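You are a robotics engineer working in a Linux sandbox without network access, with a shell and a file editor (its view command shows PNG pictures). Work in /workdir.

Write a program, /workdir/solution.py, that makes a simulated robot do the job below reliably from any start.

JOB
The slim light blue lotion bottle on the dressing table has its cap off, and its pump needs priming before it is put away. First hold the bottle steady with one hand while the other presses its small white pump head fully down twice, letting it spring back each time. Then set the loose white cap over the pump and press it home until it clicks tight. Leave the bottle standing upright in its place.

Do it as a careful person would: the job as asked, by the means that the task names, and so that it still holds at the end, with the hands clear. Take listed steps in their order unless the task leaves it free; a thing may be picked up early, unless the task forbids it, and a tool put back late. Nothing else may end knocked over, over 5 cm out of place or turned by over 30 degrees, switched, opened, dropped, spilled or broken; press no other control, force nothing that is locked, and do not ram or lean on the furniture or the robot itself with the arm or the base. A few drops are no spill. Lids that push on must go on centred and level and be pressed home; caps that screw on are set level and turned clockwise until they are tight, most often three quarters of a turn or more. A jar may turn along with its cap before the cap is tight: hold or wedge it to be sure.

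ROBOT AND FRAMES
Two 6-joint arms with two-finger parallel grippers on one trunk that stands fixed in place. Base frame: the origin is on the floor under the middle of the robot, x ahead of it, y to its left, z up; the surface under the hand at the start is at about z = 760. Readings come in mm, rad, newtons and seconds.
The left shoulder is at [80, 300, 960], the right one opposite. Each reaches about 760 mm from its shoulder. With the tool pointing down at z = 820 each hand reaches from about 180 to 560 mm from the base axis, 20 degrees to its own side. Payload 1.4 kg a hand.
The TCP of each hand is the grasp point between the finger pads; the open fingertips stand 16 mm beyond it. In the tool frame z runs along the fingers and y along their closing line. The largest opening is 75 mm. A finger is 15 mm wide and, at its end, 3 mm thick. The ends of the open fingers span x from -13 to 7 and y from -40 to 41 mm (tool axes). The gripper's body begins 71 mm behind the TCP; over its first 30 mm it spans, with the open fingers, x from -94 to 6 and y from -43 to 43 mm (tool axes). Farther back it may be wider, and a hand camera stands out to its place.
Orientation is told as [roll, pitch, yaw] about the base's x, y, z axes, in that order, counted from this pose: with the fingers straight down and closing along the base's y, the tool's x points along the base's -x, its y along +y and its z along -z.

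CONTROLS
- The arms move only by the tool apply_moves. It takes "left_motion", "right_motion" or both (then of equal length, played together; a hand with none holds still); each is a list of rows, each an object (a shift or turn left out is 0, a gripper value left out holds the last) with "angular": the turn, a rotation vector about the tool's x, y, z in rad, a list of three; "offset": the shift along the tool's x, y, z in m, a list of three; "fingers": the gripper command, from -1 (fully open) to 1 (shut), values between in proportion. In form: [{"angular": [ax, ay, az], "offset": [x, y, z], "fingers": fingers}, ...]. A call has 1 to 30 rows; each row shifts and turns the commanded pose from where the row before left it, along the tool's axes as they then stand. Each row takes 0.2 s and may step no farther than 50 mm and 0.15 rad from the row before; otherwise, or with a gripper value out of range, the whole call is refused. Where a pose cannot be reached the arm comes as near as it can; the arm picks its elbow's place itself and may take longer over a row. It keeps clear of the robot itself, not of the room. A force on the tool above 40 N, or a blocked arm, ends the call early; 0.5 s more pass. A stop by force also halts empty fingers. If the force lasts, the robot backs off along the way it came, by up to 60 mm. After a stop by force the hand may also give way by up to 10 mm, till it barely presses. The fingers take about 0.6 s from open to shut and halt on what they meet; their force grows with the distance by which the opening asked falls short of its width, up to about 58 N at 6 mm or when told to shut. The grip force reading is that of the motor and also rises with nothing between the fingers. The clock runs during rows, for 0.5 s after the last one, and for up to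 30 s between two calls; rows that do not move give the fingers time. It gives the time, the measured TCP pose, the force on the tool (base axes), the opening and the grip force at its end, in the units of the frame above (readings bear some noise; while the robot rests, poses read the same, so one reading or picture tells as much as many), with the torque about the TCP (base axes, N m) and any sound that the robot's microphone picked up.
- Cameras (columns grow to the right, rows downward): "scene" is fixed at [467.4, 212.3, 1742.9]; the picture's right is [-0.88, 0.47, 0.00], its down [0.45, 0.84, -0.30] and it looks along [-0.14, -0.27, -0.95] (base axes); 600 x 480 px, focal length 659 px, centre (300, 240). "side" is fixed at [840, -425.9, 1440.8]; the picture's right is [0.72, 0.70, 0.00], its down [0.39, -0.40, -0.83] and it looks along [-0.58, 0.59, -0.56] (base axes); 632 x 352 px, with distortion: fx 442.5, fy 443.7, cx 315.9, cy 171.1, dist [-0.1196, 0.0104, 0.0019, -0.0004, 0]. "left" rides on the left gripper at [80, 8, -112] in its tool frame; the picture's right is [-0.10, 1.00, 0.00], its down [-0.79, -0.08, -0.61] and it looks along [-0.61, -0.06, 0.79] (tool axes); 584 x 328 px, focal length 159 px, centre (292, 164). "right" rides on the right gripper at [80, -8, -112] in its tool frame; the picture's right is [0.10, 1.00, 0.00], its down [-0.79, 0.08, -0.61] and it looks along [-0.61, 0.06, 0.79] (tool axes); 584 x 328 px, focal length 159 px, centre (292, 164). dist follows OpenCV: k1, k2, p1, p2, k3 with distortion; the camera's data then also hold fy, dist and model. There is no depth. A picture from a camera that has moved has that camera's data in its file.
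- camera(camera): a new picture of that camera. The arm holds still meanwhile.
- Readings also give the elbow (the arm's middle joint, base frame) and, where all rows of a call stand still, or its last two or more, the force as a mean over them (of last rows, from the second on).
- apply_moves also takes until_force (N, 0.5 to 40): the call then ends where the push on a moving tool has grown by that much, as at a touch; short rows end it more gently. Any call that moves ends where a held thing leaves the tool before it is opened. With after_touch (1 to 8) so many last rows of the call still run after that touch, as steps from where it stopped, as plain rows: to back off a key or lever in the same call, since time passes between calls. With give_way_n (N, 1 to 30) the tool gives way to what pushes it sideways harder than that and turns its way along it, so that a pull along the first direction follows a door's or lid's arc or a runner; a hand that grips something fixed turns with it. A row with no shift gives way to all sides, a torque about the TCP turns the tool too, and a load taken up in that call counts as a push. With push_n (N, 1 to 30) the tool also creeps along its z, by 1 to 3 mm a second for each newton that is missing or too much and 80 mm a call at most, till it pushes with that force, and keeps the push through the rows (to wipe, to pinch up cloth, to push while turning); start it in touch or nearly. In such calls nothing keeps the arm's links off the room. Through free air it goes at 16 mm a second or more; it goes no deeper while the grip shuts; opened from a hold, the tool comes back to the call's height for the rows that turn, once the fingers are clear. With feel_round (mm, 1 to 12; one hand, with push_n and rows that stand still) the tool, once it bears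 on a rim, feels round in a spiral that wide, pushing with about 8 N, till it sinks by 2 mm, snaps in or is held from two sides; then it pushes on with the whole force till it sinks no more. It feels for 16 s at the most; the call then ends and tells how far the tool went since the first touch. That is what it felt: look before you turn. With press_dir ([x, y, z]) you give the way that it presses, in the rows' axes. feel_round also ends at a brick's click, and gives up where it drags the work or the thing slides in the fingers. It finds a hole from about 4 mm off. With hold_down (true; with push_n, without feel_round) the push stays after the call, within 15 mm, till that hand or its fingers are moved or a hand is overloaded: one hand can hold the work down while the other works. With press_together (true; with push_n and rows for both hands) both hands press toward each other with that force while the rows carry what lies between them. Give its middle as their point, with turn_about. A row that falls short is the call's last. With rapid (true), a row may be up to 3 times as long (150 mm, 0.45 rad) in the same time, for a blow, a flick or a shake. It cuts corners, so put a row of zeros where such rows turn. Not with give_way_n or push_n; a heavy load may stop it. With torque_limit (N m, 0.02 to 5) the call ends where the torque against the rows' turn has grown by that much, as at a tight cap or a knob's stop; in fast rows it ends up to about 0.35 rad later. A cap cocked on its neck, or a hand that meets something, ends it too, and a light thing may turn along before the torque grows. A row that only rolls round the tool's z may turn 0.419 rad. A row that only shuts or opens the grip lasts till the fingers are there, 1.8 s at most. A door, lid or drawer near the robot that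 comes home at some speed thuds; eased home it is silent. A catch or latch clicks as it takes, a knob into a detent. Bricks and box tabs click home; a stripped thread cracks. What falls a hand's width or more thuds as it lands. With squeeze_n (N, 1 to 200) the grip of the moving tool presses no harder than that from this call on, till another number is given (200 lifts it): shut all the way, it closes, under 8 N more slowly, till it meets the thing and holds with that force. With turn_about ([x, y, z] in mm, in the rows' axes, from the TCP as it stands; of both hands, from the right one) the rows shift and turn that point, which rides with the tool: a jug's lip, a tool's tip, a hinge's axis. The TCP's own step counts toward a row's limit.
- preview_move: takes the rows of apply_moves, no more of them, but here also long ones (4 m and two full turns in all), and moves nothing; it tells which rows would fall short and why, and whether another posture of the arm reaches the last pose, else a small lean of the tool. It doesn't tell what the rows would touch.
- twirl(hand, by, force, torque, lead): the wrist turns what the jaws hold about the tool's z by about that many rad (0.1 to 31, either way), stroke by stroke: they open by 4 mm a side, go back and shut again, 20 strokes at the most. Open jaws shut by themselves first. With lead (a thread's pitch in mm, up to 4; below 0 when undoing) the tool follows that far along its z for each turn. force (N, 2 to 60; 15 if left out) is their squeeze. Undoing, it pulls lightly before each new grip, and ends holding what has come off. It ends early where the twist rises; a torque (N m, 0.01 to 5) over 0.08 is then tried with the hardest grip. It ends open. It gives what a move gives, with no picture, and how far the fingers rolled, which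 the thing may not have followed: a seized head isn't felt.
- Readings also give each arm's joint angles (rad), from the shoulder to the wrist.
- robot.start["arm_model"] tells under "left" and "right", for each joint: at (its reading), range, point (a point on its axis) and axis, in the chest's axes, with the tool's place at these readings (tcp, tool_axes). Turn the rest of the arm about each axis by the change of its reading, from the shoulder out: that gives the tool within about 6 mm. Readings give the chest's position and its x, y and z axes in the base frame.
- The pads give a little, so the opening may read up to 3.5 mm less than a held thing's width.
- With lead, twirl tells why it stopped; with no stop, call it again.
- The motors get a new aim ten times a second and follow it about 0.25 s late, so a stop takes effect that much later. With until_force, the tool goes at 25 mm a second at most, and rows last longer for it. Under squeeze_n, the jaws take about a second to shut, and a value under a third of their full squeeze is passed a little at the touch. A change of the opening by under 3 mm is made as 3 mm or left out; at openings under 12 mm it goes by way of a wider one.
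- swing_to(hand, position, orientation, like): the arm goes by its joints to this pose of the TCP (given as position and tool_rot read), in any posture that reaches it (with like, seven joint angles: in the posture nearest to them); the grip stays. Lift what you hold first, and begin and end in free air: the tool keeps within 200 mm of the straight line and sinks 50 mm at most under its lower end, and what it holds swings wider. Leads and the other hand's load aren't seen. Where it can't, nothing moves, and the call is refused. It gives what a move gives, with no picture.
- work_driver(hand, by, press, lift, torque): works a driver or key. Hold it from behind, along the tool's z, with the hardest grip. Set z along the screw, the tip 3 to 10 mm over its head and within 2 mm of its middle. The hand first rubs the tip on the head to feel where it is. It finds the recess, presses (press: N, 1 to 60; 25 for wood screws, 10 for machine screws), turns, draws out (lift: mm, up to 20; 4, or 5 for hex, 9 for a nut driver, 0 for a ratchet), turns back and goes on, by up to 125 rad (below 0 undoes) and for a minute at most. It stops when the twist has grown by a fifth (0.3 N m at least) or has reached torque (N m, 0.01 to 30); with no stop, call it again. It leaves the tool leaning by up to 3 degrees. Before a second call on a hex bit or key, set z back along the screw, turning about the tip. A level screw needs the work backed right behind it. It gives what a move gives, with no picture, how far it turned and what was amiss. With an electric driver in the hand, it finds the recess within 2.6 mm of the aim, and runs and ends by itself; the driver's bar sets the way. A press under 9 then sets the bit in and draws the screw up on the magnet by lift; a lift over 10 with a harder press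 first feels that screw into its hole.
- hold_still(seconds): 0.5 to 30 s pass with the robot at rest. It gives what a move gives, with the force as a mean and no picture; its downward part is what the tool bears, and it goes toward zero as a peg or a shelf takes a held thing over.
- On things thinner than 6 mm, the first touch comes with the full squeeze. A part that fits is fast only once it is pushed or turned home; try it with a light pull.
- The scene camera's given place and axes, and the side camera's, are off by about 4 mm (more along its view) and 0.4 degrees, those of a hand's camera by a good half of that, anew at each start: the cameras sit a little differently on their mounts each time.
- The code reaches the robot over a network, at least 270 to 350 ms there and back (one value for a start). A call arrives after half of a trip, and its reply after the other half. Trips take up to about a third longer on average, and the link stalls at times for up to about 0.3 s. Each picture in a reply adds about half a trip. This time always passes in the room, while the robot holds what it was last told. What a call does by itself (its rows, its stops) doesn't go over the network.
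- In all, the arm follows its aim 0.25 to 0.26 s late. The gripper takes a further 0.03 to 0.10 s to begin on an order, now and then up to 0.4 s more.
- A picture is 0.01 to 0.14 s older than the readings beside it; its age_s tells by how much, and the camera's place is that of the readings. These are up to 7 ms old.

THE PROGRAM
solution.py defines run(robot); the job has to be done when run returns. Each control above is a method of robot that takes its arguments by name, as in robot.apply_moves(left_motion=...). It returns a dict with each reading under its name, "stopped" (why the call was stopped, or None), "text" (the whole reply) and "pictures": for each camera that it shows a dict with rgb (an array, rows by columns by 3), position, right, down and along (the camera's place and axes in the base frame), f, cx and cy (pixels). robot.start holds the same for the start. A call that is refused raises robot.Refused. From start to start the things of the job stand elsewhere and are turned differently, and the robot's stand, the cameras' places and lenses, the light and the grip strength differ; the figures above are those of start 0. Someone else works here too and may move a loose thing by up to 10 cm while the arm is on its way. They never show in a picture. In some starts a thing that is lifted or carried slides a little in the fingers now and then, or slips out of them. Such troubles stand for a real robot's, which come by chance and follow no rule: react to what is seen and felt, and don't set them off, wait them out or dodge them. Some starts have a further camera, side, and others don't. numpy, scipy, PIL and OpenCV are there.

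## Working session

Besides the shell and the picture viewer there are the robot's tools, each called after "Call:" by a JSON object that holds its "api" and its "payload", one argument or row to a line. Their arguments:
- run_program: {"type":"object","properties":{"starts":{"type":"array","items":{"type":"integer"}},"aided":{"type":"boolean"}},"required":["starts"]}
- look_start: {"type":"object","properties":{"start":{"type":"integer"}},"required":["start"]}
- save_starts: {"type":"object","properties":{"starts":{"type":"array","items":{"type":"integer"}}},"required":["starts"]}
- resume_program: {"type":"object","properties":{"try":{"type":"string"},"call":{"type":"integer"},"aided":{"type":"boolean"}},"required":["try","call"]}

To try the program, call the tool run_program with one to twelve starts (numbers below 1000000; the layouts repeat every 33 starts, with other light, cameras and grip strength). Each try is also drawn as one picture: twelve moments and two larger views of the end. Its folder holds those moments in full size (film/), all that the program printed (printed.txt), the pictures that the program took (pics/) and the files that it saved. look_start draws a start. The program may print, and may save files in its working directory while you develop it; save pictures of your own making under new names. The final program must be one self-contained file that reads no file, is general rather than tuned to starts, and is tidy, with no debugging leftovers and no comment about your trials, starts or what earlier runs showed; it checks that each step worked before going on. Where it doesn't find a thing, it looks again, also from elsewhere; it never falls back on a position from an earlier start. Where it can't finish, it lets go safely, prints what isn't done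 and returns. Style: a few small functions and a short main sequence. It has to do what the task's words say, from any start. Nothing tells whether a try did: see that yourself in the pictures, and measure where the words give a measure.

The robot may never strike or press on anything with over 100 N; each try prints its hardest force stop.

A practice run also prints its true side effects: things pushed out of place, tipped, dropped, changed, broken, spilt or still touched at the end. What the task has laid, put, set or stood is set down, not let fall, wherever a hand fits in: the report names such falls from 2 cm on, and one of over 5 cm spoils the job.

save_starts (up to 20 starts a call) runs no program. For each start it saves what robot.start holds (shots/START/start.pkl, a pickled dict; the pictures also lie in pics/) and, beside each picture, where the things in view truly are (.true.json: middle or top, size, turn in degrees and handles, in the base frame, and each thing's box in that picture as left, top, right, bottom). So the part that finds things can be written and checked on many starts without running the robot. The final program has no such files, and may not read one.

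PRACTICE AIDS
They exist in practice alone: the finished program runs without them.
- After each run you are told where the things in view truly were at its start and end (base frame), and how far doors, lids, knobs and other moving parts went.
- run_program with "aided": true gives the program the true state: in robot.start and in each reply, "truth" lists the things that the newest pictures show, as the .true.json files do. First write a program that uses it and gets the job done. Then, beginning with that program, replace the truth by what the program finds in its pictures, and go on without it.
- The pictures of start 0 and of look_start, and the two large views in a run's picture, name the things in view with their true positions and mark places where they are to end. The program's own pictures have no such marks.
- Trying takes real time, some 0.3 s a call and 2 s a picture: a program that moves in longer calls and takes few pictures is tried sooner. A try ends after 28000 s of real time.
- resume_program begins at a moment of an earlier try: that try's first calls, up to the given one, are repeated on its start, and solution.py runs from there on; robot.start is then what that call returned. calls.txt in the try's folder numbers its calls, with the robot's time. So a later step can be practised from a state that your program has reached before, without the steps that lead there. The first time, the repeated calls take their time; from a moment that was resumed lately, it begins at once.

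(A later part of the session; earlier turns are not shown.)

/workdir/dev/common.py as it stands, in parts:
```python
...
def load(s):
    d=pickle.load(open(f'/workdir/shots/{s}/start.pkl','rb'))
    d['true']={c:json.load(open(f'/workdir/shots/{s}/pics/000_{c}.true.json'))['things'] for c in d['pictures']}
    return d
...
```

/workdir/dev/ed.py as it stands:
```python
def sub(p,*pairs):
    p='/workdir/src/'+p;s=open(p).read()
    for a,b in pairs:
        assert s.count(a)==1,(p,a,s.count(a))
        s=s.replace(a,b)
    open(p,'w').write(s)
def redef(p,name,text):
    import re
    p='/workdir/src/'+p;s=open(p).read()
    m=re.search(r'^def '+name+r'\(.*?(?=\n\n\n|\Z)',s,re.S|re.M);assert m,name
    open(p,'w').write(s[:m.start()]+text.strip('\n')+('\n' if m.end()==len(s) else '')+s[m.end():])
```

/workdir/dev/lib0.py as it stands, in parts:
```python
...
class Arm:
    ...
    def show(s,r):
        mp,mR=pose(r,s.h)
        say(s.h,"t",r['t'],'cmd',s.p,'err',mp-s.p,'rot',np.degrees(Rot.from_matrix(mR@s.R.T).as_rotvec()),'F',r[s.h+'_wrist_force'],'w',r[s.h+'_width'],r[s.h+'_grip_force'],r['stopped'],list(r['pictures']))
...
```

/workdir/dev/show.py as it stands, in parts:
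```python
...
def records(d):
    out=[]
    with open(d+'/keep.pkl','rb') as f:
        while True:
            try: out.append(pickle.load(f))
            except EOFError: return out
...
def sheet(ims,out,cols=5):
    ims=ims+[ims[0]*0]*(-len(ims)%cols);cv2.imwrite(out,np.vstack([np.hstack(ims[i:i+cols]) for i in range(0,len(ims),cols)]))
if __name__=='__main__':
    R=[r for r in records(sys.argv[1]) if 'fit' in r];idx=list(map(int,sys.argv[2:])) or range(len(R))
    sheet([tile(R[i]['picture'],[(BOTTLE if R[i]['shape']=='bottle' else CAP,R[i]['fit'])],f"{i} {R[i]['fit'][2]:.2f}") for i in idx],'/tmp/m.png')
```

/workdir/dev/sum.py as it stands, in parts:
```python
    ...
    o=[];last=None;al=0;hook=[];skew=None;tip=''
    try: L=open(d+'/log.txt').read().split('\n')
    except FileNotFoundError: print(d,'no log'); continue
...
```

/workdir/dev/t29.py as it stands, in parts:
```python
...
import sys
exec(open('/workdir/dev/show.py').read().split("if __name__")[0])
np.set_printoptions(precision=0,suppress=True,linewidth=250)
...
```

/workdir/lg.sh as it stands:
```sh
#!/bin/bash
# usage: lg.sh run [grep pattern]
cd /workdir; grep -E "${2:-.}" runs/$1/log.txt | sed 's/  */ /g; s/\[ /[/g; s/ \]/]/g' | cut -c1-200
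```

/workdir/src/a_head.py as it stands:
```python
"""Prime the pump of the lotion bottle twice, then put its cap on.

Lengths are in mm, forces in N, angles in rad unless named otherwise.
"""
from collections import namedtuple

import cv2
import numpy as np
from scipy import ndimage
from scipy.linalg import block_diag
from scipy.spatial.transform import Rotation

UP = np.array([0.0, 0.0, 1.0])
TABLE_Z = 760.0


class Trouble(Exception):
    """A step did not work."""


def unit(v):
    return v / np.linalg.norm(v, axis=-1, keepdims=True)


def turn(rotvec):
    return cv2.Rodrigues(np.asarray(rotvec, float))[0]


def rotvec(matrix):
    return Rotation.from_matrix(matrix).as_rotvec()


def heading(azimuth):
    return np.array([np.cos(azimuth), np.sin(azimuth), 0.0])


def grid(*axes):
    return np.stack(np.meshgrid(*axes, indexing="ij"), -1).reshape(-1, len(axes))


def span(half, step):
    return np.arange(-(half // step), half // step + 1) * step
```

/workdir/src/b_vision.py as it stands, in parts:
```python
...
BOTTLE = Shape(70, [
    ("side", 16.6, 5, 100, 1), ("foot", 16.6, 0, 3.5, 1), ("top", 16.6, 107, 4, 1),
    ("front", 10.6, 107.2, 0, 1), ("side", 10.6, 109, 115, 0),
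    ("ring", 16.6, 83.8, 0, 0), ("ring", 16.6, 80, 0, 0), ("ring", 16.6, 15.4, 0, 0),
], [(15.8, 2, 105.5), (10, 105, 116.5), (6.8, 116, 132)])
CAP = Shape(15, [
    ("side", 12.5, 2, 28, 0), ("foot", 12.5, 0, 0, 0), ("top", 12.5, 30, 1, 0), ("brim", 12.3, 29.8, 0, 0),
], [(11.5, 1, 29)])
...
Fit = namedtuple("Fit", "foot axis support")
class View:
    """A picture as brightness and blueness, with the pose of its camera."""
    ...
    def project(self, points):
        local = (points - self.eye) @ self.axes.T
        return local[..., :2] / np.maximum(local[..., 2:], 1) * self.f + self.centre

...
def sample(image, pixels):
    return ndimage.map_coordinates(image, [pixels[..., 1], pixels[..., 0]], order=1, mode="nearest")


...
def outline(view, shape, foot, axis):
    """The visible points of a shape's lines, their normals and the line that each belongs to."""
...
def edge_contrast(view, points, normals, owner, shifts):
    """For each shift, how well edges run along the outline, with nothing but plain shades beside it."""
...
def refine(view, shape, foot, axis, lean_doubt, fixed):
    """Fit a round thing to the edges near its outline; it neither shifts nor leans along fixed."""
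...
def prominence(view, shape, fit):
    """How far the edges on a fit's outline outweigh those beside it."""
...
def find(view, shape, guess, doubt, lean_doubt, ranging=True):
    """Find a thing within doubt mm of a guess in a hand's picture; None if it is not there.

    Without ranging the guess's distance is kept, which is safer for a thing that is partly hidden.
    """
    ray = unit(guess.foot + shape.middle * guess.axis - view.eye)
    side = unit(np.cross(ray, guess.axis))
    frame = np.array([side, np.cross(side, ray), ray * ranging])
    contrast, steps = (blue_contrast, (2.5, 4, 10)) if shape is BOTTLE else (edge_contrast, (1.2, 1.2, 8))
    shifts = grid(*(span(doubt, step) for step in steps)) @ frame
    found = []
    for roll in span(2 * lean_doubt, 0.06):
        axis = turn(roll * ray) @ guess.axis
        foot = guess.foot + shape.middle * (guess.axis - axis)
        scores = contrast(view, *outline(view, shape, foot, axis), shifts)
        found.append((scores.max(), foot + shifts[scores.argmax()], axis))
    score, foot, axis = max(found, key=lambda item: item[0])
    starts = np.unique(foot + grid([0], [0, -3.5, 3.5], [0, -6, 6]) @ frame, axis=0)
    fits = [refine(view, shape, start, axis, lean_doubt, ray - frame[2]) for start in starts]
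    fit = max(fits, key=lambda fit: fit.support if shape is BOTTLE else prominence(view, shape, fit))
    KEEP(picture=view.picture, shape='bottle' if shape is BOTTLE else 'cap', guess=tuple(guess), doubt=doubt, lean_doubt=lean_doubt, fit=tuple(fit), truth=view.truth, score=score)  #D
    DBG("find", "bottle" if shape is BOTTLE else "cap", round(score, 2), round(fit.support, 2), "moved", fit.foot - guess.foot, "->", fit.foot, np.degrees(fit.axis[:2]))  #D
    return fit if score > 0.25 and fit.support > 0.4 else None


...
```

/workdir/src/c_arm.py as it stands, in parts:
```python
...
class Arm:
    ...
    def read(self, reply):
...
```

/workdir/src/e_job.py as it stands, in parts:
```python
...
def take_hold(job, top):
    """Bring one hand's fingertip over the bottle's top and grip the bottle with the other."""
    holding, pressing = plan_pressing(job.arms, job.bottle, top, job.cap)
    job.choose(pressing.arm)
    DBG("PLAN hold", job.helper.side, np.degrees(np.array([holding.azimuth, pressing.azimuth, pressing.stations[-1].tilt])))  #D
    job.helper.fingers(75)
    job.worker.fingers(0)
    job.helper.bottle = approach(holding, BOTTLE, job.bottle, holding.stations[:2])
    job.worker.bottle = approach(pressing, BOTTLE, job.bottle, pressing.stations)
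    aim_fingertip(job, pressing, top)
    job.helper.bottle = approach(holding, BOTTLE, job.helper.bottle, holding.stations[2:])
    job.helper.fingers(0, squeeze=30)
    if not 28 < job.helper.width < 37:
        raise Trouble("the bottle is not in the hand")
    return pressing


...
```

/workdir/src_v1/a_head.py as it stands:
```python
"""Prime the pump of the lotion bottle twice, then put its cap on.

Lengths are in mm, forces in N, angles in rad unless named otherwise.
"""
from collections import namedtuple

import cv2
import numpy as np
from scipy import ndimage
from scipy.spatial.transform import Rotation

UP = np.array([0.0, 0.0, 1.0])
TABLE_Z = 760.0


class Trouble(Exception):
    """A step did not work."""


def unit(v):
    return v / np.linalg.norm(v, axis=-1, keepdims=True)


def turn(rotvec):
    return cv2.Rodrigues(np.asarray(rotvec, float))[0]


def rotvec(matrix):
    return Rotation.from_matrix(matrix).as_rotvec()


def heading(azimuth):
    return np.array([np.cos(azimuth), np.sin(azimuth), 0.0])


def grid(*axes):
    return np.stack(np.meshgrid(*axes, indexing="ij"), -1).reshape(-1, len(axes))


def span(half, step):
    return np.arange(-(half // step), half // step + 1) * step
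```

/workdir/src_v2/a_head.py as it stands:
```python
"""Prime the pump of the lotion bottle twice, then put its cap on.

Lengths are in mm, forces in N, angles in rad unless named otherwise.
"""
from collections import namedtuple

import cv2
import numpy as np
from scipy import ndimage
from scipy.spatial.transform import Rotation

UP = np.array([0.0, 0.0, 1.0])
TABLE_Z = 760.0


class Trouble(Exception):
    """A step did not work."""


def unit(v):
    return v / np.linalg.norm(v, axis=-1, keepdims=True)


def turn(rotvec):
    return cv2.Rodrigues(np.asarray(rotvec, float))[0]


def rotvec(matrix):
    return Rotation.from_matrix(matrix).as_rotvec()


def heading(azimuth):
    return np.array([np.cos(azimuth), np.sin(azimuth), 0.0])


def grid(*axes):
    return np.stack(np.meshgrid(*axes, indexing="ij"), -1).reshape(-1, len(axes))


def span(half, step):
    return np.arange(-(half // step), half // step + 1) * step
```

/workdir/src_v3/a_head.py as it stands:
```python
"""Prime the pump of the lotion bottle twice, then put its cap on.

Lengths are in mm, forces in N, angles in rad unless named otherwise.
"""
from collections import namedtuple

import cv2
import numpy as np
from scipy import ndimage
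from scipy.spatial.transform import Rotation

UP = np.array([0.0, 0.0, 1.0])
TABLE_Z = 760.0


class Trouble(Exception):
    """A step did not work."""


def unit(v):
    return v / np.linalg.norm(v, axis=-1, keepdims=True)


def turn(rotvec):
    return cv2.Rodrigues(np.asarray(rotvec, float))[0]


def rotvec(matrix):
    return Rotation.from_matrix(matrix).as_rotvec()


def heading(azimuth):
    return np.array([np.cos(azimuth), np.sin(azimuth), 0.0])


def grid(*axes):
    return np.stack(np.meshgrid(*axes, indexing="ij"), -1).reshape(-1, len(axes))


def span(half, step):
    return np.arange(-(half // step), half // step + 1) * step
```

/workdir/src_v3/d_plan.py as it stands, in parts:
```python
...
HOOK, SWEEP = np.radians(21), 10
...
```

```bash
cd /workdir && sed -n 1,40p dev/show.py; cat > dev/t30.py <<'E'
# helper's views at chosen HOOK steps: t30.py step runprefix...
import sys,glob,re
exec(open('/workdir/dev/show.py').read().split("if __name__")[0])
def hooks(d):
    R=[r for r in records(d) if r.get('shape')=='bottle'];i=-1;k=0
    for l in open(d+'/log.txt'):
        if l.startswith('find bottle'): i+=1
        if l.startswith('ALIGN'): k=0
        if l.startswith('HOOK'): k+=1;yield k,R[i],l
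if __name__=='__main__':
  ims=[]
  for pre in sys.argv[2:]:
    for d in sorted(glob.glob('runs/'+pre+'*')):
      for n,(k,r,l) in enumerate(hooks(d)):
        if k!=int(sys.argv[1]) or n>9: continue
        v=View(r['picture']);foot,axis,sup=r['fit']
        c=v.project(foot+118*axis);z=4.5;size=210
        M=np.array([[-z,0,size/2+z*c[0]],[0,-z,size/2+z*c[1]]],float)
        im=cv2.warpAffine(np.ascontiguousarray(r['picture']['rgb'][...,::-1]),M,(size,size),flags=cv2.INTER_CUBIC)
        cv2.putText(im,d[-3:]+' '+l.split()[3],(3,205),0,0.45,(0,255,255),1);ims.append(im)
  sheet(ims,'/tmp/m.png',6)
E
python3 dev/t30.py 5 031 032
```

```text
# usage: show.py rundir [indices] : draws the kept fits
import sys,pickle
exec(open('/workdir/src/a_head.py').read()+open('/workdir/src/b_vision.py').read())
def records(d):
    out=[]
    with open(d+'/keep.pkl','rb') as f:
        while True:
            try: out.append(pickle.load(f))
            except EOFError: return out
def tile(pic,items,label='',size=300,Z=None):
    v=View(pic);P=[v.project(outline(v,sh,f[0],f[1])[0]) for sh,f in items];A=np.vstack(P)
    A=A[v.shows(A)] if v.shows(A).any() else A
    c=(A.min(0)+A.max(0))/2;half=max((A.max(0)-A.min(0)).max()*0.62,25);z=size/2/half
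    sg=-1 if pic['rgb'].shape[0]<340 else 1
    M=np.array([[sg*z,0,size/2-sg*z*c[0]],[0,sg*z,size/2-sg*z*c[1]]])
    im=cv2.warpAffine(np.ascontiguousarray(pic['rgb'][...,::-1]),M,(size,size),flags=cv2.INTER_CUBIC)
    for p in np.vstack(P): cv2.circle(im,tuple(np.round(M@np.r_[p,1]).astype(int)),0,(0,0,255),-1)
    cv2.putText(im,label,(3,13),0,0.45,(0,255,255),1);return im
def sheet(ims,out,cols=5):
    ims=ims+[ims[0]*0]*(-len(ims)%cols);cv2.imwrite(out,np.vstack([np.hstack(ims[i:i+cols]) for i in range(0,len(ims),cols)]))
if __name__=='__main__':
    R=[r for r in records(sys.argv[1]) if 'fit' in r];idx=list(map(int,sys.argv[2:])) or range(len(R))
    sheet([tile(R[i]['picture'],[(BOTTLE if R[i]['shape']=='bottle' else CAP,R[i]['fit'])],f"{i} {R[i]['fit'][2]:.2f}") for i in idx],'/tmp/m.png')
```

View /tmp/m.png

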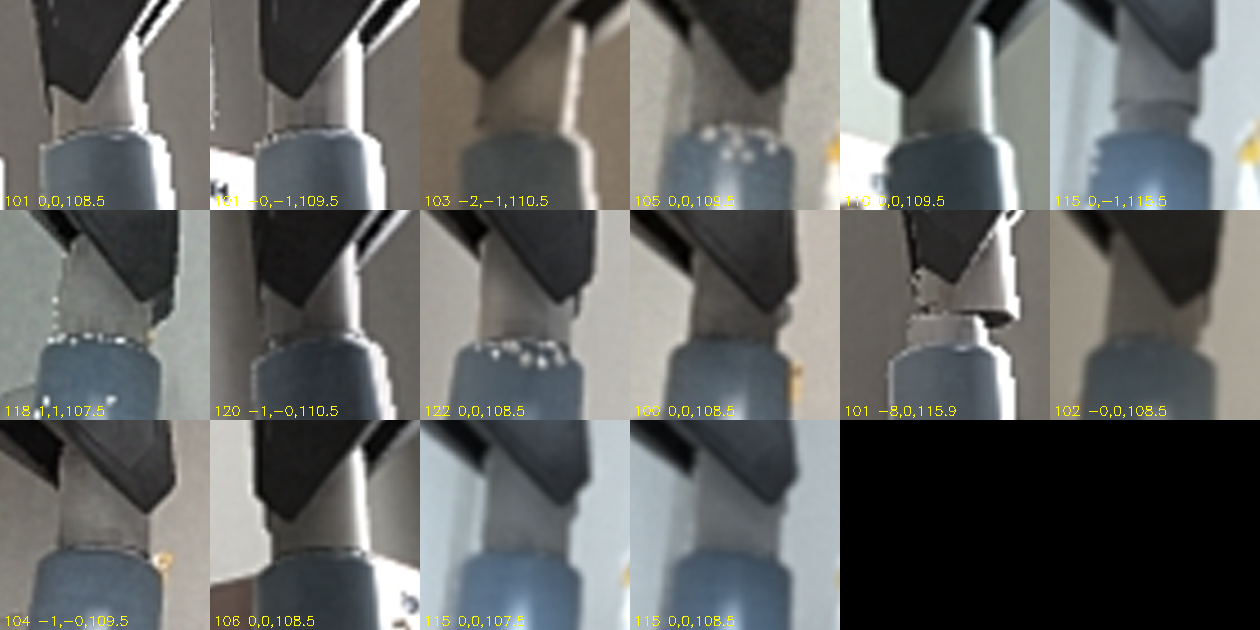

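```bash
cd /workdir && cat > dev/t31.py <<'E'
import sys,glob,re
exec(open('/workdir/dev/t30.py').read().split("if __name__=='__main__'")[0])
def rim_edge(view,bottle,ahead):
    toward=unit(np.cross(np.cross(bottle.axis,view.eye-bottle.foot),bottle.axis))
    sgn=-np.sign(np.cross(bottle.axis,toward)@ahead)
    heights=np.arange(109,123,0.25)
    arc=np.array([turn(sgn*a*bottle.axis)@toward for a in np.arange(0.2,1.05,0.1)])*12
    light=sample(view.light,view.project(bottle.foot+arc+heights[:,None,None]*bottle.axis)).mean(1)
    g=-np.gradient(ndimage.gaussian_filter1d(light,2,mode='nearest'),heights)
    m=(heights>=112.5)&(heights<=120)
    return g[m].min(),heights[m][g[m].argmin()],g[m].max(),heights[m][g[m].argmax()]
for pre in sys.argv[1:]:
  for d in sorted(glob.glob('runs/'+pre+'*')):
    az=[float(l.split('[')[1].split()[0]) for l in open(d+'/log.txt') if l.startswith('PLAN cap')]
    if not az: continue
    o=[]
    for k,r,l in hooks(d):
        if k<4 or 'T' not in l: continue
        a=rim_edge(View(r['picture']),Fit(*r['fit']),heading(np.radians(az[0])))
        o.append(f"{l.split()[3]}:{-a[0]*100:.0f}@{a[1]:.0f}/{a[2]*100:.0f}")
    print(d[5:8],d[-3:],*o[:8])
E
python3 dev/t31.py 030 031 032; grep -c HOOK runs/02[678]*/log.txt; grep -m3 HOOK runs/028*/log.txt | head -3
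```

```text
030 113 -1,1,109.5:1@114/5 -1,1,108.5:0@114/7
031 101 0,0,108.5:2@114/2 0,0,108.5:2@114/2 -1,0,109.5:0@115/3 -0,-1,109.5:0@114/2 -1,-0,109.5:1@113/3 0,0,109.5:1@113/2 -1,0,109.5:2@112/2 0,0,109.5:2@113/1
031 103 -3,-0,111.5:0@116/1 -2,-1,110.5:0@112/1
031 105 -2,-1,109.5:2@112/2 0,0,109.5:1@114/2
031 110 -1,0,109.5:1@114/1 0,0,109.5:2@113/1
031 115 -1,-1,116.5:7@116/4 0,-1,115.5:5@116/2
031 118 0,0,109.5:2@114/1 1,1,107.5:1@116/1
031 120 -1,-0,111.5:1@113/2 -1,-0,110.5:2@114/1
031 122 0,0,108.5:3@113/3 0,0,108.5:2@113/3
032 100 -0,0,108.5:2@115/3 0,0,108.5:2@113/2
032 101 -8,0,115.6:10@116/23 -8,0,115.9:29@117/43
032 102 -0,0,108.5:0@116/2 -0,0,108.5:0@115/1
032 104 -1,-0,109.5:4@114/2 -1,-0,109.5:2@116/2
032 106 0,0,108.5:2@114/1 0,0,108.5:0@115/1
032 115 0,-0,108.5:1@114/1 0,0,107.5:1@115/1 -1,-0,109.5:1@112/1 0,0,108.5:1@112/1
runs/026_start113/log.txt:0
runs/026_start115/log.txt:0
runs/026_start122/log.txt:0
runs/027_start113/log.txt:0
runs/027_start122/log.txt:0
runs/028_start101/log.txt:15
runs/028_start113/log.txt:15
runs/028_start122/log.txt:15
runs/028_start101/log.txt:HOOK -0.1 1.1 T -4,0,113.5 Bt 0.0,0.0 Ct 15 Fz 1
runs/028_start101/log.txt:HOOK 0.0 0.1 T -1,0,109.5 Bt -0.3,-0.5 Ct 6 Fz -1
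runs/028_start101/log.txt:HOOK 0.1 0.6 T 1,-0,109.5 Bt 0.0,0.0 Ct 2 Fz 1
```

```bash
cd /workdir && cat dev/t23.py; python3 dev/t23.py runs/032_start102 0 1 2 3 4 5 6 7 8 9
```

```text
# usage: t23.py run idx... : cap fits, enlarged (raw and with outline)
import sys
exec(open('/workdir/dev/show.py').read().split("if __name__")[0])
R=[r for r in records(sys.argv[1]) if r.get('shape')=='cap']
ims=[]
for i in map(int,sys.argv[2:]):
    r=R[i];v=View(r['picture']);foot,axis,sup=r['fit']
    c=v.project(foot+15*axis);z=4.5;size=280
    M=np.array([[-z,0,size/2+z*c[0]],[0,-z,size/2+z*c[1]]],float)
    im=cv2.warpAffine(np.ascontiguousarray(r['picture']['rgb'][...,::-1]),M,(size,size),flags=cv2.INTER_CUBIC)
    for p in v.project(outline(v,CAP,foot,axis)[0]): cv2.circle(im,tuple(map(int,np.round(M@np.r_[p,1]))),1,(0,0,255),-1)
    cv2.putText(im,f"{i} {sup:.2f} d {np.linalg.norm(foot-v.eye):.0f}",(3,13),0,0.45,(0,255,255),1);ims.append(im)
sheet(ims,'/tmp/m.png',5)
```

View /tmp/m.png

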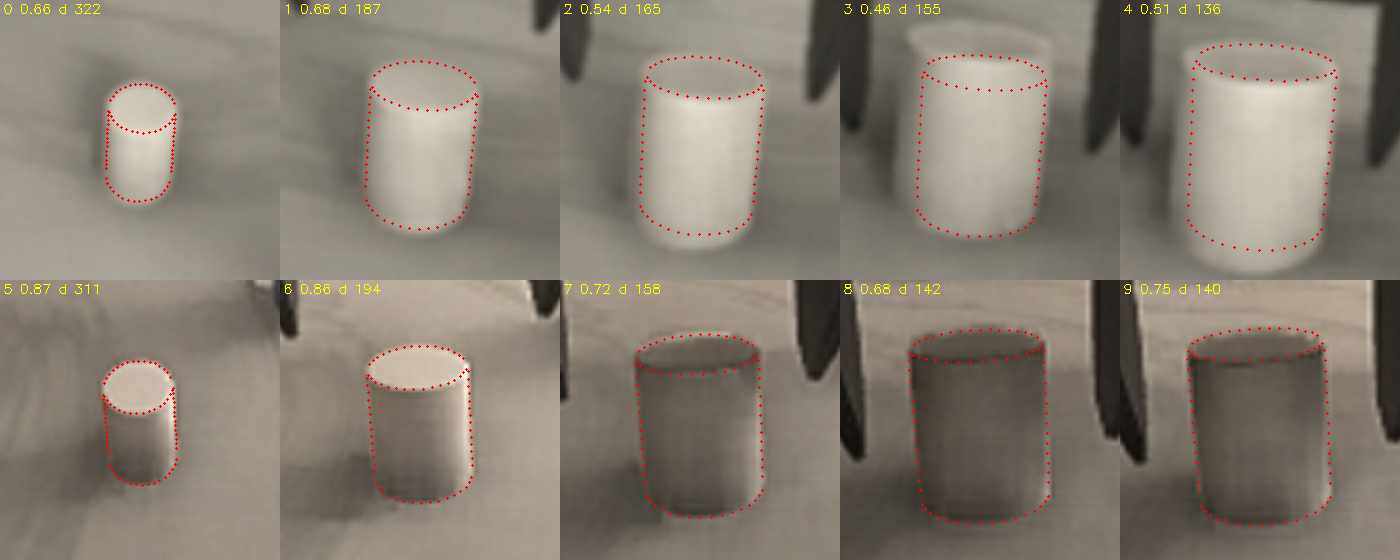

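```bash
cd /workdir && ls dev; cat > dev/t32.py <<'E'
import sys,glob,re
exec(open('/workdir/dev/show.py').read().split("if __name__")[0])
for pre in sys.argv[1:]:
  for d in sorted(glob.glob('runs/'+pre+'*')):
    o=[]
    for r in records(d):
        if r.get('shape')!='cap' or r['lean_doubt']>0.01: continue
        t=[t for t in r['truth'] if t['name']=='face lotion bottle cap']
        if not t: o.append('-');continue
        v=View(r['picture']);P=v.project(outline(v,CAP,*r['fit'][:2])[0]);b=t[0]['box']
        if isinstance(b,dict): b=b[[k for k in b if k!='scene'][0]]
        s=np.ptp(P,axis=0)/[b[2]-b[0],b[3]-b[1]]
        o.append(f"{s[0]:.2f},{s[1]:.2f}({r['fit'][2]:.2f})")
    print(d[5:8],d[-3:],*o)
E
python3 - <<'E'
exec(open('/workdir/dev/show.py').read().split("if __name__")[0])
R=[r for r in records('runs/032_start102') if r.get('shape')=='cap']
print([t for t in R[3]['truth'] if t['name']=='face lotion bottle cap'])
E
```

```text
camerr.py
common.py
dbg.py
e1.py
e2.py
e3.py
e4.py
ed.py
fit0.py
hk.py
lib0.py
mont.py
reach.py
show.py
sum.py
t1.py
t10.py
t11.py
t12.py
t13.py
t14.py
t15.py
t16.py
t17.py
t18.py
t19.py
t2.py
t20.py
t21.py
t22.py
t23.py
t24.py
t25.py
t26.py
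t27.py
t28.py
t29.py
t3.py
t30.py
t31.py
t4.py
t5.py
t6.py
t7.py
t8.py
t9.py
x_block.py
x_cap1.py
x_cap2.py
x_common.py
zoom.py
[{'name': 'face lotion bottle cap', 'centre': [440.0, 50.0, 775.0], 'size': [25.0, 25.0, 30.0], 'yaw': -90.0, 'tilt': 0, 'foot_top_z': [760.0, 790.0]}]
```

```bash
cd /workdir && cat > dev/t32.py <<'E'
import sys,glob,re
exec(open('/workdir/dev/show.py').read().split("if __name__")[0])
out=[]
for d in sorted(glob.glob('runs/0*')):
    if int(d[5:8])<20: continue
    try: R=records(d)
    except FileNotFoundError: continue
    R=[r for r in R if r.get('shape')=='cap' and r['lean_doubt']<0.01]
    for i,r in enumerate(R): out.append(dict(r,name=f"{d[6:8]}/{d[-3:]}.{i}",truth=None))
pickle.dump(out,open('/tmp/picks.pkl','wb'));print(len(out))
E
python3 dev/t32.py; cat > dev/t33.py <<'E'
import sys,glob,re
exec(open('/workdir/dev/show.py').read().split("if __name__")[0])
def DBG(*a):pass
def KEEP(**k):pass
R=pickle.load(open('/tmp/picks.pkl','rb'));ims=[]
for r in R:
    v=View(r['picture']);g=Fit(*r['fit'])
    ray=unit(g.foot+15*g.axis-v.eye);side=unit(np.cross(ray,g.axis));fr=np.array([side,np.cross(side,ray),ray])
    D=np.linalg.norm(g.foot-v.eye)
    if D>230: continue
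    fits=[refine(v,CAP,g.foot+s@fr,g.axis,0.002,0*ray) for s in grid([0],[0,-2,2],[0,-6,6,-12,12,-18,18])]
    P=[prominence(v,CAP,f) for f in fits];b=fits[int(np.argmax(P))];dd=(b.foot-g.foot)@ray
    if abs(dd)>3:
        print(r['name'],f"{D:.0f} dd {dd:.0f} prom {prominence(v,CAP,g):.2f}->{max(P):.2f} sup {g.support:.2f}->{b.support:.2f}")
        c=v.project(g.foot+15*g.axis);z=4;size=230
        M=np.array([[-z,0,size/2+z*c[0]],[0,-z,size/2+z*c[1]]],float)
        im=cv2.warpAffine(np.ascontiguousarray(r['picture']['rgb'][...,::-1]),M,(size,size),flags=cv2.INTER_CUBIC)
        for f,col in ((g,(0,0,255)),(b,(255,0,0))):
            for p in v.project(outline(v,CAP,f.foot,f.axis)[0]): cv2.circle(im,tuple(map(int,np.round(M@np.r_[p,1]))),1,col,-1)
        cv2.putText(im,r['name'],(3,13),0,0.45,(0,255,255),1);ims.append(im)
sheet(ims,'/tmp/m.png',6)
E
time python3 dev/t33.py
```

```text
181
21/t20.2 169 dd -6 prom 0.72->0.75 sup 0.67->0.82
21/rt5.3 140 dd 19 prom 0.70->0.71 sup 0.76->0.61
23/t20.1 182 dd -5 prom 0.75->0.71 sup 0.83->0.76
23/t20.2 158 dd -4 prom 0.82->0.81 sup 0.87->0.78
25/101.1 211 dd -8 prom 0.72->0.78 sup 0.79->0.61
25/101.2 157 dd -6 prom 0.74->0.80 sup 0.78->0.74
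26/113.2 163 dd -8 prom 0.54->0.72 sup 0.87->0.76
32/102.2 165 dd -12 prom 0.64->0.72 sup 0.54->0.68
32/102.3 155 dd -24 prom 0.65->0.75 sup 0.46->0.78
32/102.4 136 dd -12 prom 0.64->0.79 sup 0.51->0.76
32/102.8 142 dd -3 prom 0.68->0.71 sup 0.68->0.76
real	0m35.352s
user	0m34.772s
sys	0m0.102s
```

```bash
cd /workdir && python3 - <<'E'
exec(open('/workdir/dev/ed.py').read())
sub('b_vision.py',('''    contrast, steps = (blue_contrast, (2.5, 4, 10)) if shape is BOTTLE else (edge_contrast, (1.2, 1.2, 8))
''','''    contrast, steps, depth = (blue_contrast, (2.5, 4, 10), 6) if shape is BOTTLE else (edge_contrast, (1.2, 1.2, 8), 12)
'''),('''grid([0], [0, -3.5, 3.5], [0, -6, 6])''','''grid([0], [0, -3.5, 3.5], span(depth, 6))'''),
('''fit.support if shape is BOTTLE else prominence(view, shape, fit))''','''fit.support + (4 * prominence(view, shape, fit) if shape is CAP else 0))'''))
E
cat > dev/t34.py <<'E'
import sys,glob,re,os
exec(open('/workdir/dev/show.py').read().split("if __name__")[0])
def DBG(*a):pass
def KEEP(**k):pass
R=pickle.load(open('/tmp/picks.pkl','rb'));ims=[];ref=pickle.load(open('/tmp/ref.pkl','rb')) if os.path.exists('/tmp/ref.pkl') else {}
for r in R:
    v=View(r['picture']);v.truth=None;g=Fit(*r['fit'])
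    ray=unit(g.foot+15*g.axis-v.eye);side=unit(np.cross(ray,g.axis));fr=np.array([side,np.cross(side,ray),ray])
    D=np.linalg.norm(g.foot-v.eye)
    if D>230: continue
    if r['name'] not in ref:
        fits=[refine(v,CAP,g.foot+s@fr,g.axis,0.002,0*ray) for s in grid([0],[0,-2,2],[0,-6,6,-12,12,-18,18])]
        ref[r['name']]=tuple(max(fits,key=lambda f:f.support+4*prominence(v,CAP,f)))
    b=Fit(*ref[r['name']]);n=find(v,CAP,Fit(*r['guess']),r['doubt'],0.002)
    e0,e1=(g.foot-b.foot)@ray,(n.foot-b.foot)@ray
    if max(abs(e0),abs(e1))>3: print(r['name'],f"{D:.0f} old {e0:.0f} new {e1:.0f}  sup {g.support:.2f} {n.support:.2f} ref {b.support:.2f}")
pickle.dump(ref,open('/tmp/ref.pkl','wb'))
E
python3 dev/t34.py
```

```text
21/t20.2 169 old 6 new 0  sup 0.67 0.83 ref 0.83
23/t20.1 182 old 5 new 0  sup 0.83 0.78 ref 0.76
23/t20.2 158 old 4 new -0  sup 0.87 0.78 ref 0.78
25/101.1 211 old 6 new 0  sup 0.79 0.68 ref 0.67
25/101.2 157 old 6 new -0  sup 0.78 0.74 ref 0.74
26/113.2 163 old 8 new 0  sup 0.87 0.76 ref 0.76
32/102.2 165 old 12 new 12  sup 0.54 0.54 ref 0.68
32/102.3 155 old 24 new 0  sup 0.46 0.78 ref 0.78
32/102.4 136 old 12 new 12  sup 0.51 0.55 ref 0.76
32/102.8 142 old 3 new -0  sup 0.68 0.76 ref 0.76
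```

```bash
cd /workdir && python3 - <<'E'
exec(open('/workdir/dev/ed.py').read())
sub('b_vision.py',('''    contrast, steps, depth = (blue_contrast, (2.5, 4, 10), 6) if shape is BOTTLE else (edge_contrast, (1.2, 1.2, 8), 12)
''','''    if shape is BOTTLE:
        contrast, steps, jolts = blue_contrast, (2.5, 4, 10), grid([0], span(3.5, 3.5), span(6, 6))
    else:
        contrast, steps, jolts = edge_contrast, (1.2, 1.2, 8), grid(span(1.2, 1.2), span(3.5, 1.75), span(12, 6))
'''),('''grid([0], [0, -3.5, 3.5], span(depth, 6))''','''jolts'''))
E
time python3 dev/t34.py
```

```text
21/t20.2 169 old 6 new 0  sup 0.67 0.83 ref 0.83
23/t20.1 182 old 5 new 0  sup 0.83 0.78 ref 0.76
23/t20.2 158 old 4 new -0  sup 0.87 0.78 ref 0.78
25/101.1 211 old 6 new 0  sup 0.79 0.72 ref 0.67
25/101.2 157 old 6 new 0  sup 0.78 0.75 ref 0.74
26/113.2 163 old 8 new -0  sup 0.87 0.78 ref 0.76
32/102.2 165 old 12 new -0  sup 0.54 0.68 ref 0.68
32/102.3 155 old 24 new 0  sup 0.46 0.78 ref 0.78
32/102.4 136 old 12 new 12  sup 0.51 0.55 ref 0.76
32/102.8 142 old 3 new -0  sup 0.68 0.76 ref 0.76
real	1m44.929s
user	1m42.294s
sys	0m0.289s
```

```bash
cd /workdir && cat > dev/t35.py <<'E'
import sys,glob,re
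exec(open('/workdir/dev/show.py').read().split("if __name__")[0])
def edges(view,bottle,heights,radius,angles):
    toward = unit(np.cross(np.cross(bottle.axis, view.eye - bottle.foot), bottle.axis))
    arc = np.array([turn(angle * bottle.axis) @ toward for angle in angles]) * radius
    light = sample(view.light, view.project(bottle.foot + arc + heights[:, None, None] * bottle.axis)).mean(1)
    return np.gradient(ndimage.gaussian_filter1d(light, 2, mode="nearest"), heights)
ims=[]
for pre in sys.argv[1:]:
  for d in sorted(glob.glob('runs/'+pre+'*')):
    R=[r for r in records(d) if r.get('shape')=='bottle'];i=-1;k=9;o=[]
    for l in open(d+'/log.txt'):
        if l.startswith('PLAN hold'): k=0
        if l.startswith('find bottle'):
            i+=1;k+=1
            if k==2 and len(o)<3:
                r=R[i];v=View(r['picture']);b=Fit(*r['fit'])
                on=any(t['name']=='face lotion bottle cap' and t['centre'][2]>870 for t in r['truth'])
                H=np.arange(112,134,0.25)
                e=[np.abs(edges(v,b,H,12,a)).max() for a in (np.arange(0.2,1.05,0.1),-np.arange(0.2,1.05,0.1))]
                sc=max(edge_contrast(v,*outline(v,CAP,b.foot+108.5*b.axis,b.axis),grid(span(1.5,.5),span(1.5,.5),span(1,1))))
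                o.append(f"{'ON' if on else 'off'} {e[0]*100:.0f},{e[1]*100:.0f} c{sc:.2f}")
                c=v.project(b.foot+120*b.axis);z=3;size=140
                M=np.array([[-z,0,size/2+z*c[0]],[0,-z,size/2+z*c[1]]],float)
                ims.append(cv2.warpAffine(np.ascontiguousarray(r['picture']['rgb'][...,::-1]),M,(size,size),flags=cv2.INTER_CUBIC))
    print(d[5:8],d[-3:],' | '.join(o))
sheet(ims,'/tmp/m.png',10)
E
python3 dev/t35.py 030 031 032
```

```text
030 113 off 19,20 c0.11 | ON 1,2 c0.51
031 101 off 14,9 c0.13 | ON 3,4 c0.74
031 103 off 9,4 c0.06 | ON 1,7 c0.15
031 105 off 8,7 c0.18 | ON 2,2 c0.64
031 110 off 12,11 c0.06 | ON 2,3 c0.61
031 115 off 10,11 c0.13 | ON 2,2 c0.53
031 118 off 23,19 c0.09 | ON 2,2 c0.45
031 120 off 16,1 c0.11 | ON 1,3 c0.27
031 122 off 12,14 c0.23 | ON 3,1 c0.49
032 100 off 25,7 c0.04 | ON 2,2 c0.48
032 101 off 13,14 c0.12 | off 15,13 c0.09 | off 17,17 c0.08
032 102 off 21,15 c0.05 | ON 2,2 c0.56
032 104 off 26,27 c0.02 | ON 3,2 c0.51
032 106 off 11,13 c0.08 | ON 3,2 c0.61
032 115 off 10,9 c0.15 | ON 2,2 c0.55
```

View /tmp/m.png

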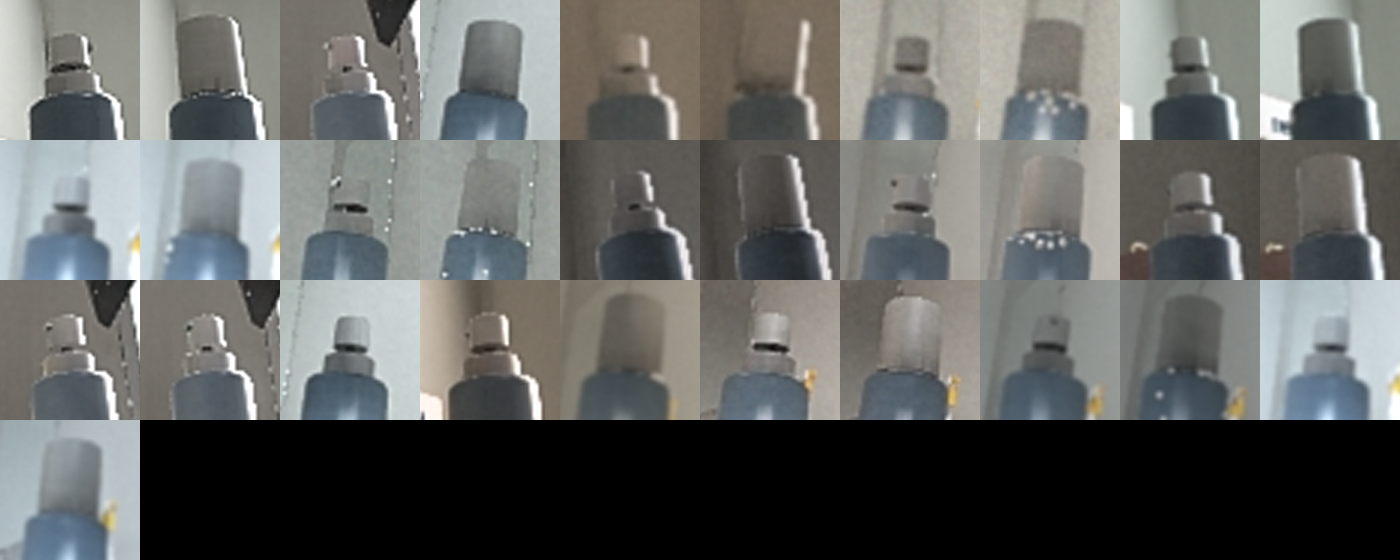

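```bash
cd /workdir && sed -i 's/^                o.append(f"{.ON.*/                o.append(f"{"ON" if on else "off"} {np.abs(head_edges(v,b,np.arange(114,128,0.25))).max()*100:.0f}".replace("X",""))/; s/{"ON" if on else "off"}/{names[on]}/' dev/t35.py && sed -i 's/^ims=\[\]/ims=[];names=["off","ON"]/' dev/t35.py && python3 dev/t35.py 024 025 030 031 032 | tr '\n' ';'
```

```text
024 t20 off 12 | ON 2;024 t23 off 36 | ON 3;024 t27 off 23 | ON 1;025 101 off 18 | ON 5;025 103 off 19 | ON 3;025 105 off 23 | ON 3;025 110 off 22 | ON 2;025 113 off 35;025 115 off 31 | off 29 | off 13;025 118 off 48 | ON 3;025 122 off 29 | ON 3 | ON 1;030 113 off 43 | ON 2;031 101 off 16 | ON 3;031 103 off 15 | ON 5;031 105 off 24 | ON 2;031 110 off 23 | ON 2;031 115 off 31 | ON 3;031 118 off 48 | ON 2;031 120 off 13 | ON 2;031 122 off 32 | ON 2;032 100 off 19 | ON 4;032 101 off 25 | off 23 | off 42;032 102 off 33 | ON 2;032 104 off 62 | ON 3;032 106 off 31 | ON 3;032 115 off 28 | ON 3;
```

```bash
cd /workdir && ./lg.sh 032_start101 | tail -42 | grep -v '^find\|TIP\|CROSS' | sed 's/ | P .*//' | head -24 | cut -c1-150
```

```text
AIM [-5.3 6.8 159.3]
go left [389.9 -136.1 930.] err [5.5 -5.9 -6.9] F [5.2 -7. 2.1] w 0.0 t 1012.5 | B [383, -139, 818] tilt 0
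go left [389.9 -136.1 930.] err [6.2 -7.2 -3.2] F [-6.9 8.2 -3.3] w 0.0 t 1013.7 | B [383, -139, 818] tilt 0
go left [389.9 -136.1 930.] err [6. -7.4 -3.4] F [0.2 -0.4 1.4] w 0.0 t 1014.8 | B [383, -139, 818] tilt 0
go left [389.9 -136.1 930.] err [6.7 -7.8 -3.6] F [-3.7 4.4 -1.1] w 0.0 t 1015.8 | B [383, -139, 818] tilt 0
AIM [-6.2 8.5 155.2]
go left [389.4 -136.4 930.1] err [5.9 -7.6 -4.2] F [-7.2 7.9 -3.5] w 0.0 t 1018.0 | B [383, -139, 818] tilt 0
go left [389.4 -136.4 930.1] err [6.4 -7.3 -4.4] F [-0.3 0.4 0.2] w 0.0 t 1019.0 | B [383, -139, 818] tilt 0
go left [389.4 -136.4 930.1] err [5.7 -7.3 -4.4] F [2.2 -3.1 1.4] w 0.0 t 1020.2 | B [383, -139, 818] tilt 0
go left [389.4 -136.4 930.1] err [6.7 -7.5 -4.4] F [3.9 -3.9 2.] w 0.0 t 1021.5 | B [383, -139, 818] tilt 0
AIM [-6.7 7.7 155.8]
go left [389.4 -136.2 930.5] err [6.3 -7.1 -1.6] F [4.6 -6. 1.7] w 0.0 t 1023.7 | B [383, -139, 818] tilt 0
go left [389.4 -136.2 930.5] err [6.2 -7.4 -4.] F [-3.1 3.2 -1.6] w 0.0 t 1024.7 | B [383, -139, 818] tilt 0
go left [389.4 -136.2 930.5] err [6.3 -7.4 -4.1] F [1.7 -1.7 1.3] w 0.0 t 1025.8 | B [383, -139, 818] tilt 0
go left [389.4 -136.2 930.5] err [6. -8.6 -4.4] F [-1. 1.2 -1.1] w 0.0 t 1026.9 | B [383, -139, 818] tilt 0
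AIM [-7. 8.6 156.3]
TROUBLE the fingertip does not settle over the bottle
go left [387.6 -136.4 931.6] err [5.8 -7.3 -3.2] F [-0.8 1.5 0.] w 0.0 t 1029.1 | B [383, -139, 818] tilt 0
go left [379. -108.5 932.8] err [5.6 -7.5 -6.2] F [6. -9.2 2.7] w 0.0 t 1030.4 | B [383, -139, 818] tilt 0
go left [335.4 -49. 964.8] err [8.8 -5.8 -0.4] F [3.1 -5.7 1.8] w 0.0 t 1032.1 | B [383, -139, 818] tilt 0
go left [370. 350. 970.] err [16. 9.7 25.4] F [-4.3 -3.5 -2.8] w 0.0 t 1035.6 | B [383, -139, 818] tilt 0
go right [346.1 -188.9 871.8] err [2.7 -0.6 4.4] F [0.8 0.2 -3.] w 75.1 t 1036.7 | B [383, -139, 818] tilt 0
go right [324.4 -209.7 950.] err [1.2 -0.4 2.1] F [-5.8 -1. -4.] w 75.1 t 1039.2 | B [383, -139, 818] tilt 0
go right [370. -350. 970.] err [-1.7 -2.1 0.8] F [-4.7 2.5 -3.8] w 75.1 t 1041.2 | B [383, -139, 818] tilt 0
```

```bash
cd /workdir && ./lg.sh 032_start101 'go left \[370. 350|PUSH|PLAN hold|TEXT' | sed 's/ | B .*//; s/ B \[.*//; s/ F \[.*//' | cut -c1-110 | sed -n 14,70p | tr '\n' ';' | sed 's/go left \[370. 350. 970.\]/REST/g'; echo; for d in runs/03[012]*; do echo -n "${d:5:3}${d: -3}:"; grep -E 'go (left|right) \[ *370\. +-?350' $d/log.txt | sed 's/.*err \[//; s/\].*//' | awk '{m=sqrt($1*$1+$2*$2+$3*$3); if(m>M)M=m} END{printf "%.0f ",M}'; done
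```

```text
PUSH 26 83 [2.8 1.8 17.9];PUSH 38 121 [3.2 1.7 29.4];PUSH 42 133 [4.6 1.9 30.6];PUSH 44 141 [4.3 1.2 33.4];REST err [-0.5 -2. 1.8];PLAN hold right [55. -65. 28.];PUSH 14 71 [-3.5 5.1 11.9];PUSH 26 122 [0.5 1.8 21.2];PUSH 38 171 [0.3 0.9 32.];PUSH 39 175 [-0.7 0.9 32.3];REST err [0.3 -2.1 4.1];PLAN hold left [-75. 45. 26.];PUSH 14 50 [0.4 1.5 9.7];PUSH 26 85 [2.2 1.3 19.];PUSH 38 123 [3.4 2. 26.9];PUSH 44 143 [3.9 2.1 33.];REST err [1.6 -0.1 3.5];PLAN hold right [55. -65. 28.];PUSH 14 75 [-0.8 0.2 12.6];PUSH 26 126 [0.5 -0.6 22.5];PUSH 36 169 [2. -3.6 31.];PUSH 38 181 [-1.6 2.6 30.3];PUSH 40 185 [-1.6 2.7 31.4];REST err [-0.5 0.3 11.];PLAN hold left [-75. 45. 26.];PUSH 14 53 [-0.2 0.1 11.6];PUSH 26 86 [2.5 0.8 18.8];PUSH 38 124 [1.3 1.9 28.];PUSH 43 141 [2.5 2.5 33.];REST err [7.6 0.7 13.8];PLAN hold right [55. -65. 28.];PUSH 14 76 [-2.8 3.1 9.2];PUSH 26 132 [-1.1 1.2 22.5];PUSH 36 169 [-1.2 2.3 26.8];PUSH 41 188 [-1.7 2.9 28.5];REST err [6. 4.5 16.1];PLAN hold left [-75. 45. 26.];PUSH 14 42 [2.3 1.3 9.9];PUSH 26 77 [1.6 0.6 17.6];PUSH 38 113 [2.9 2. 26.4];PUSH 45 135 [1.4 1.2 32.7];REST err [14.8 7. 25.];PLAN hold right [55. -65. 28.];REST err [16.6 11. 25.6];PLAN hold left [-75. 45. 26.];PUSH 14 52 [-0.7 -1.1 11.8];PUSH 26 85 [1.6 1.7 19.1];PUSH 38 124 [1.8 1.5 27.2];PUSH 44 144 [-0.3 1.1 32.5];REST err [16. 7. 23.3];PLAN hold right [55. -65. 28.];REST err [16. 9.7 25.4];
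030113:6 031101:5 031103:6 031105:5 031110:5 031115:8 031118:6 031120:9 031122:3 032100:4 032101:32 032102:6 032104:4 032106:6 032115:5 
```

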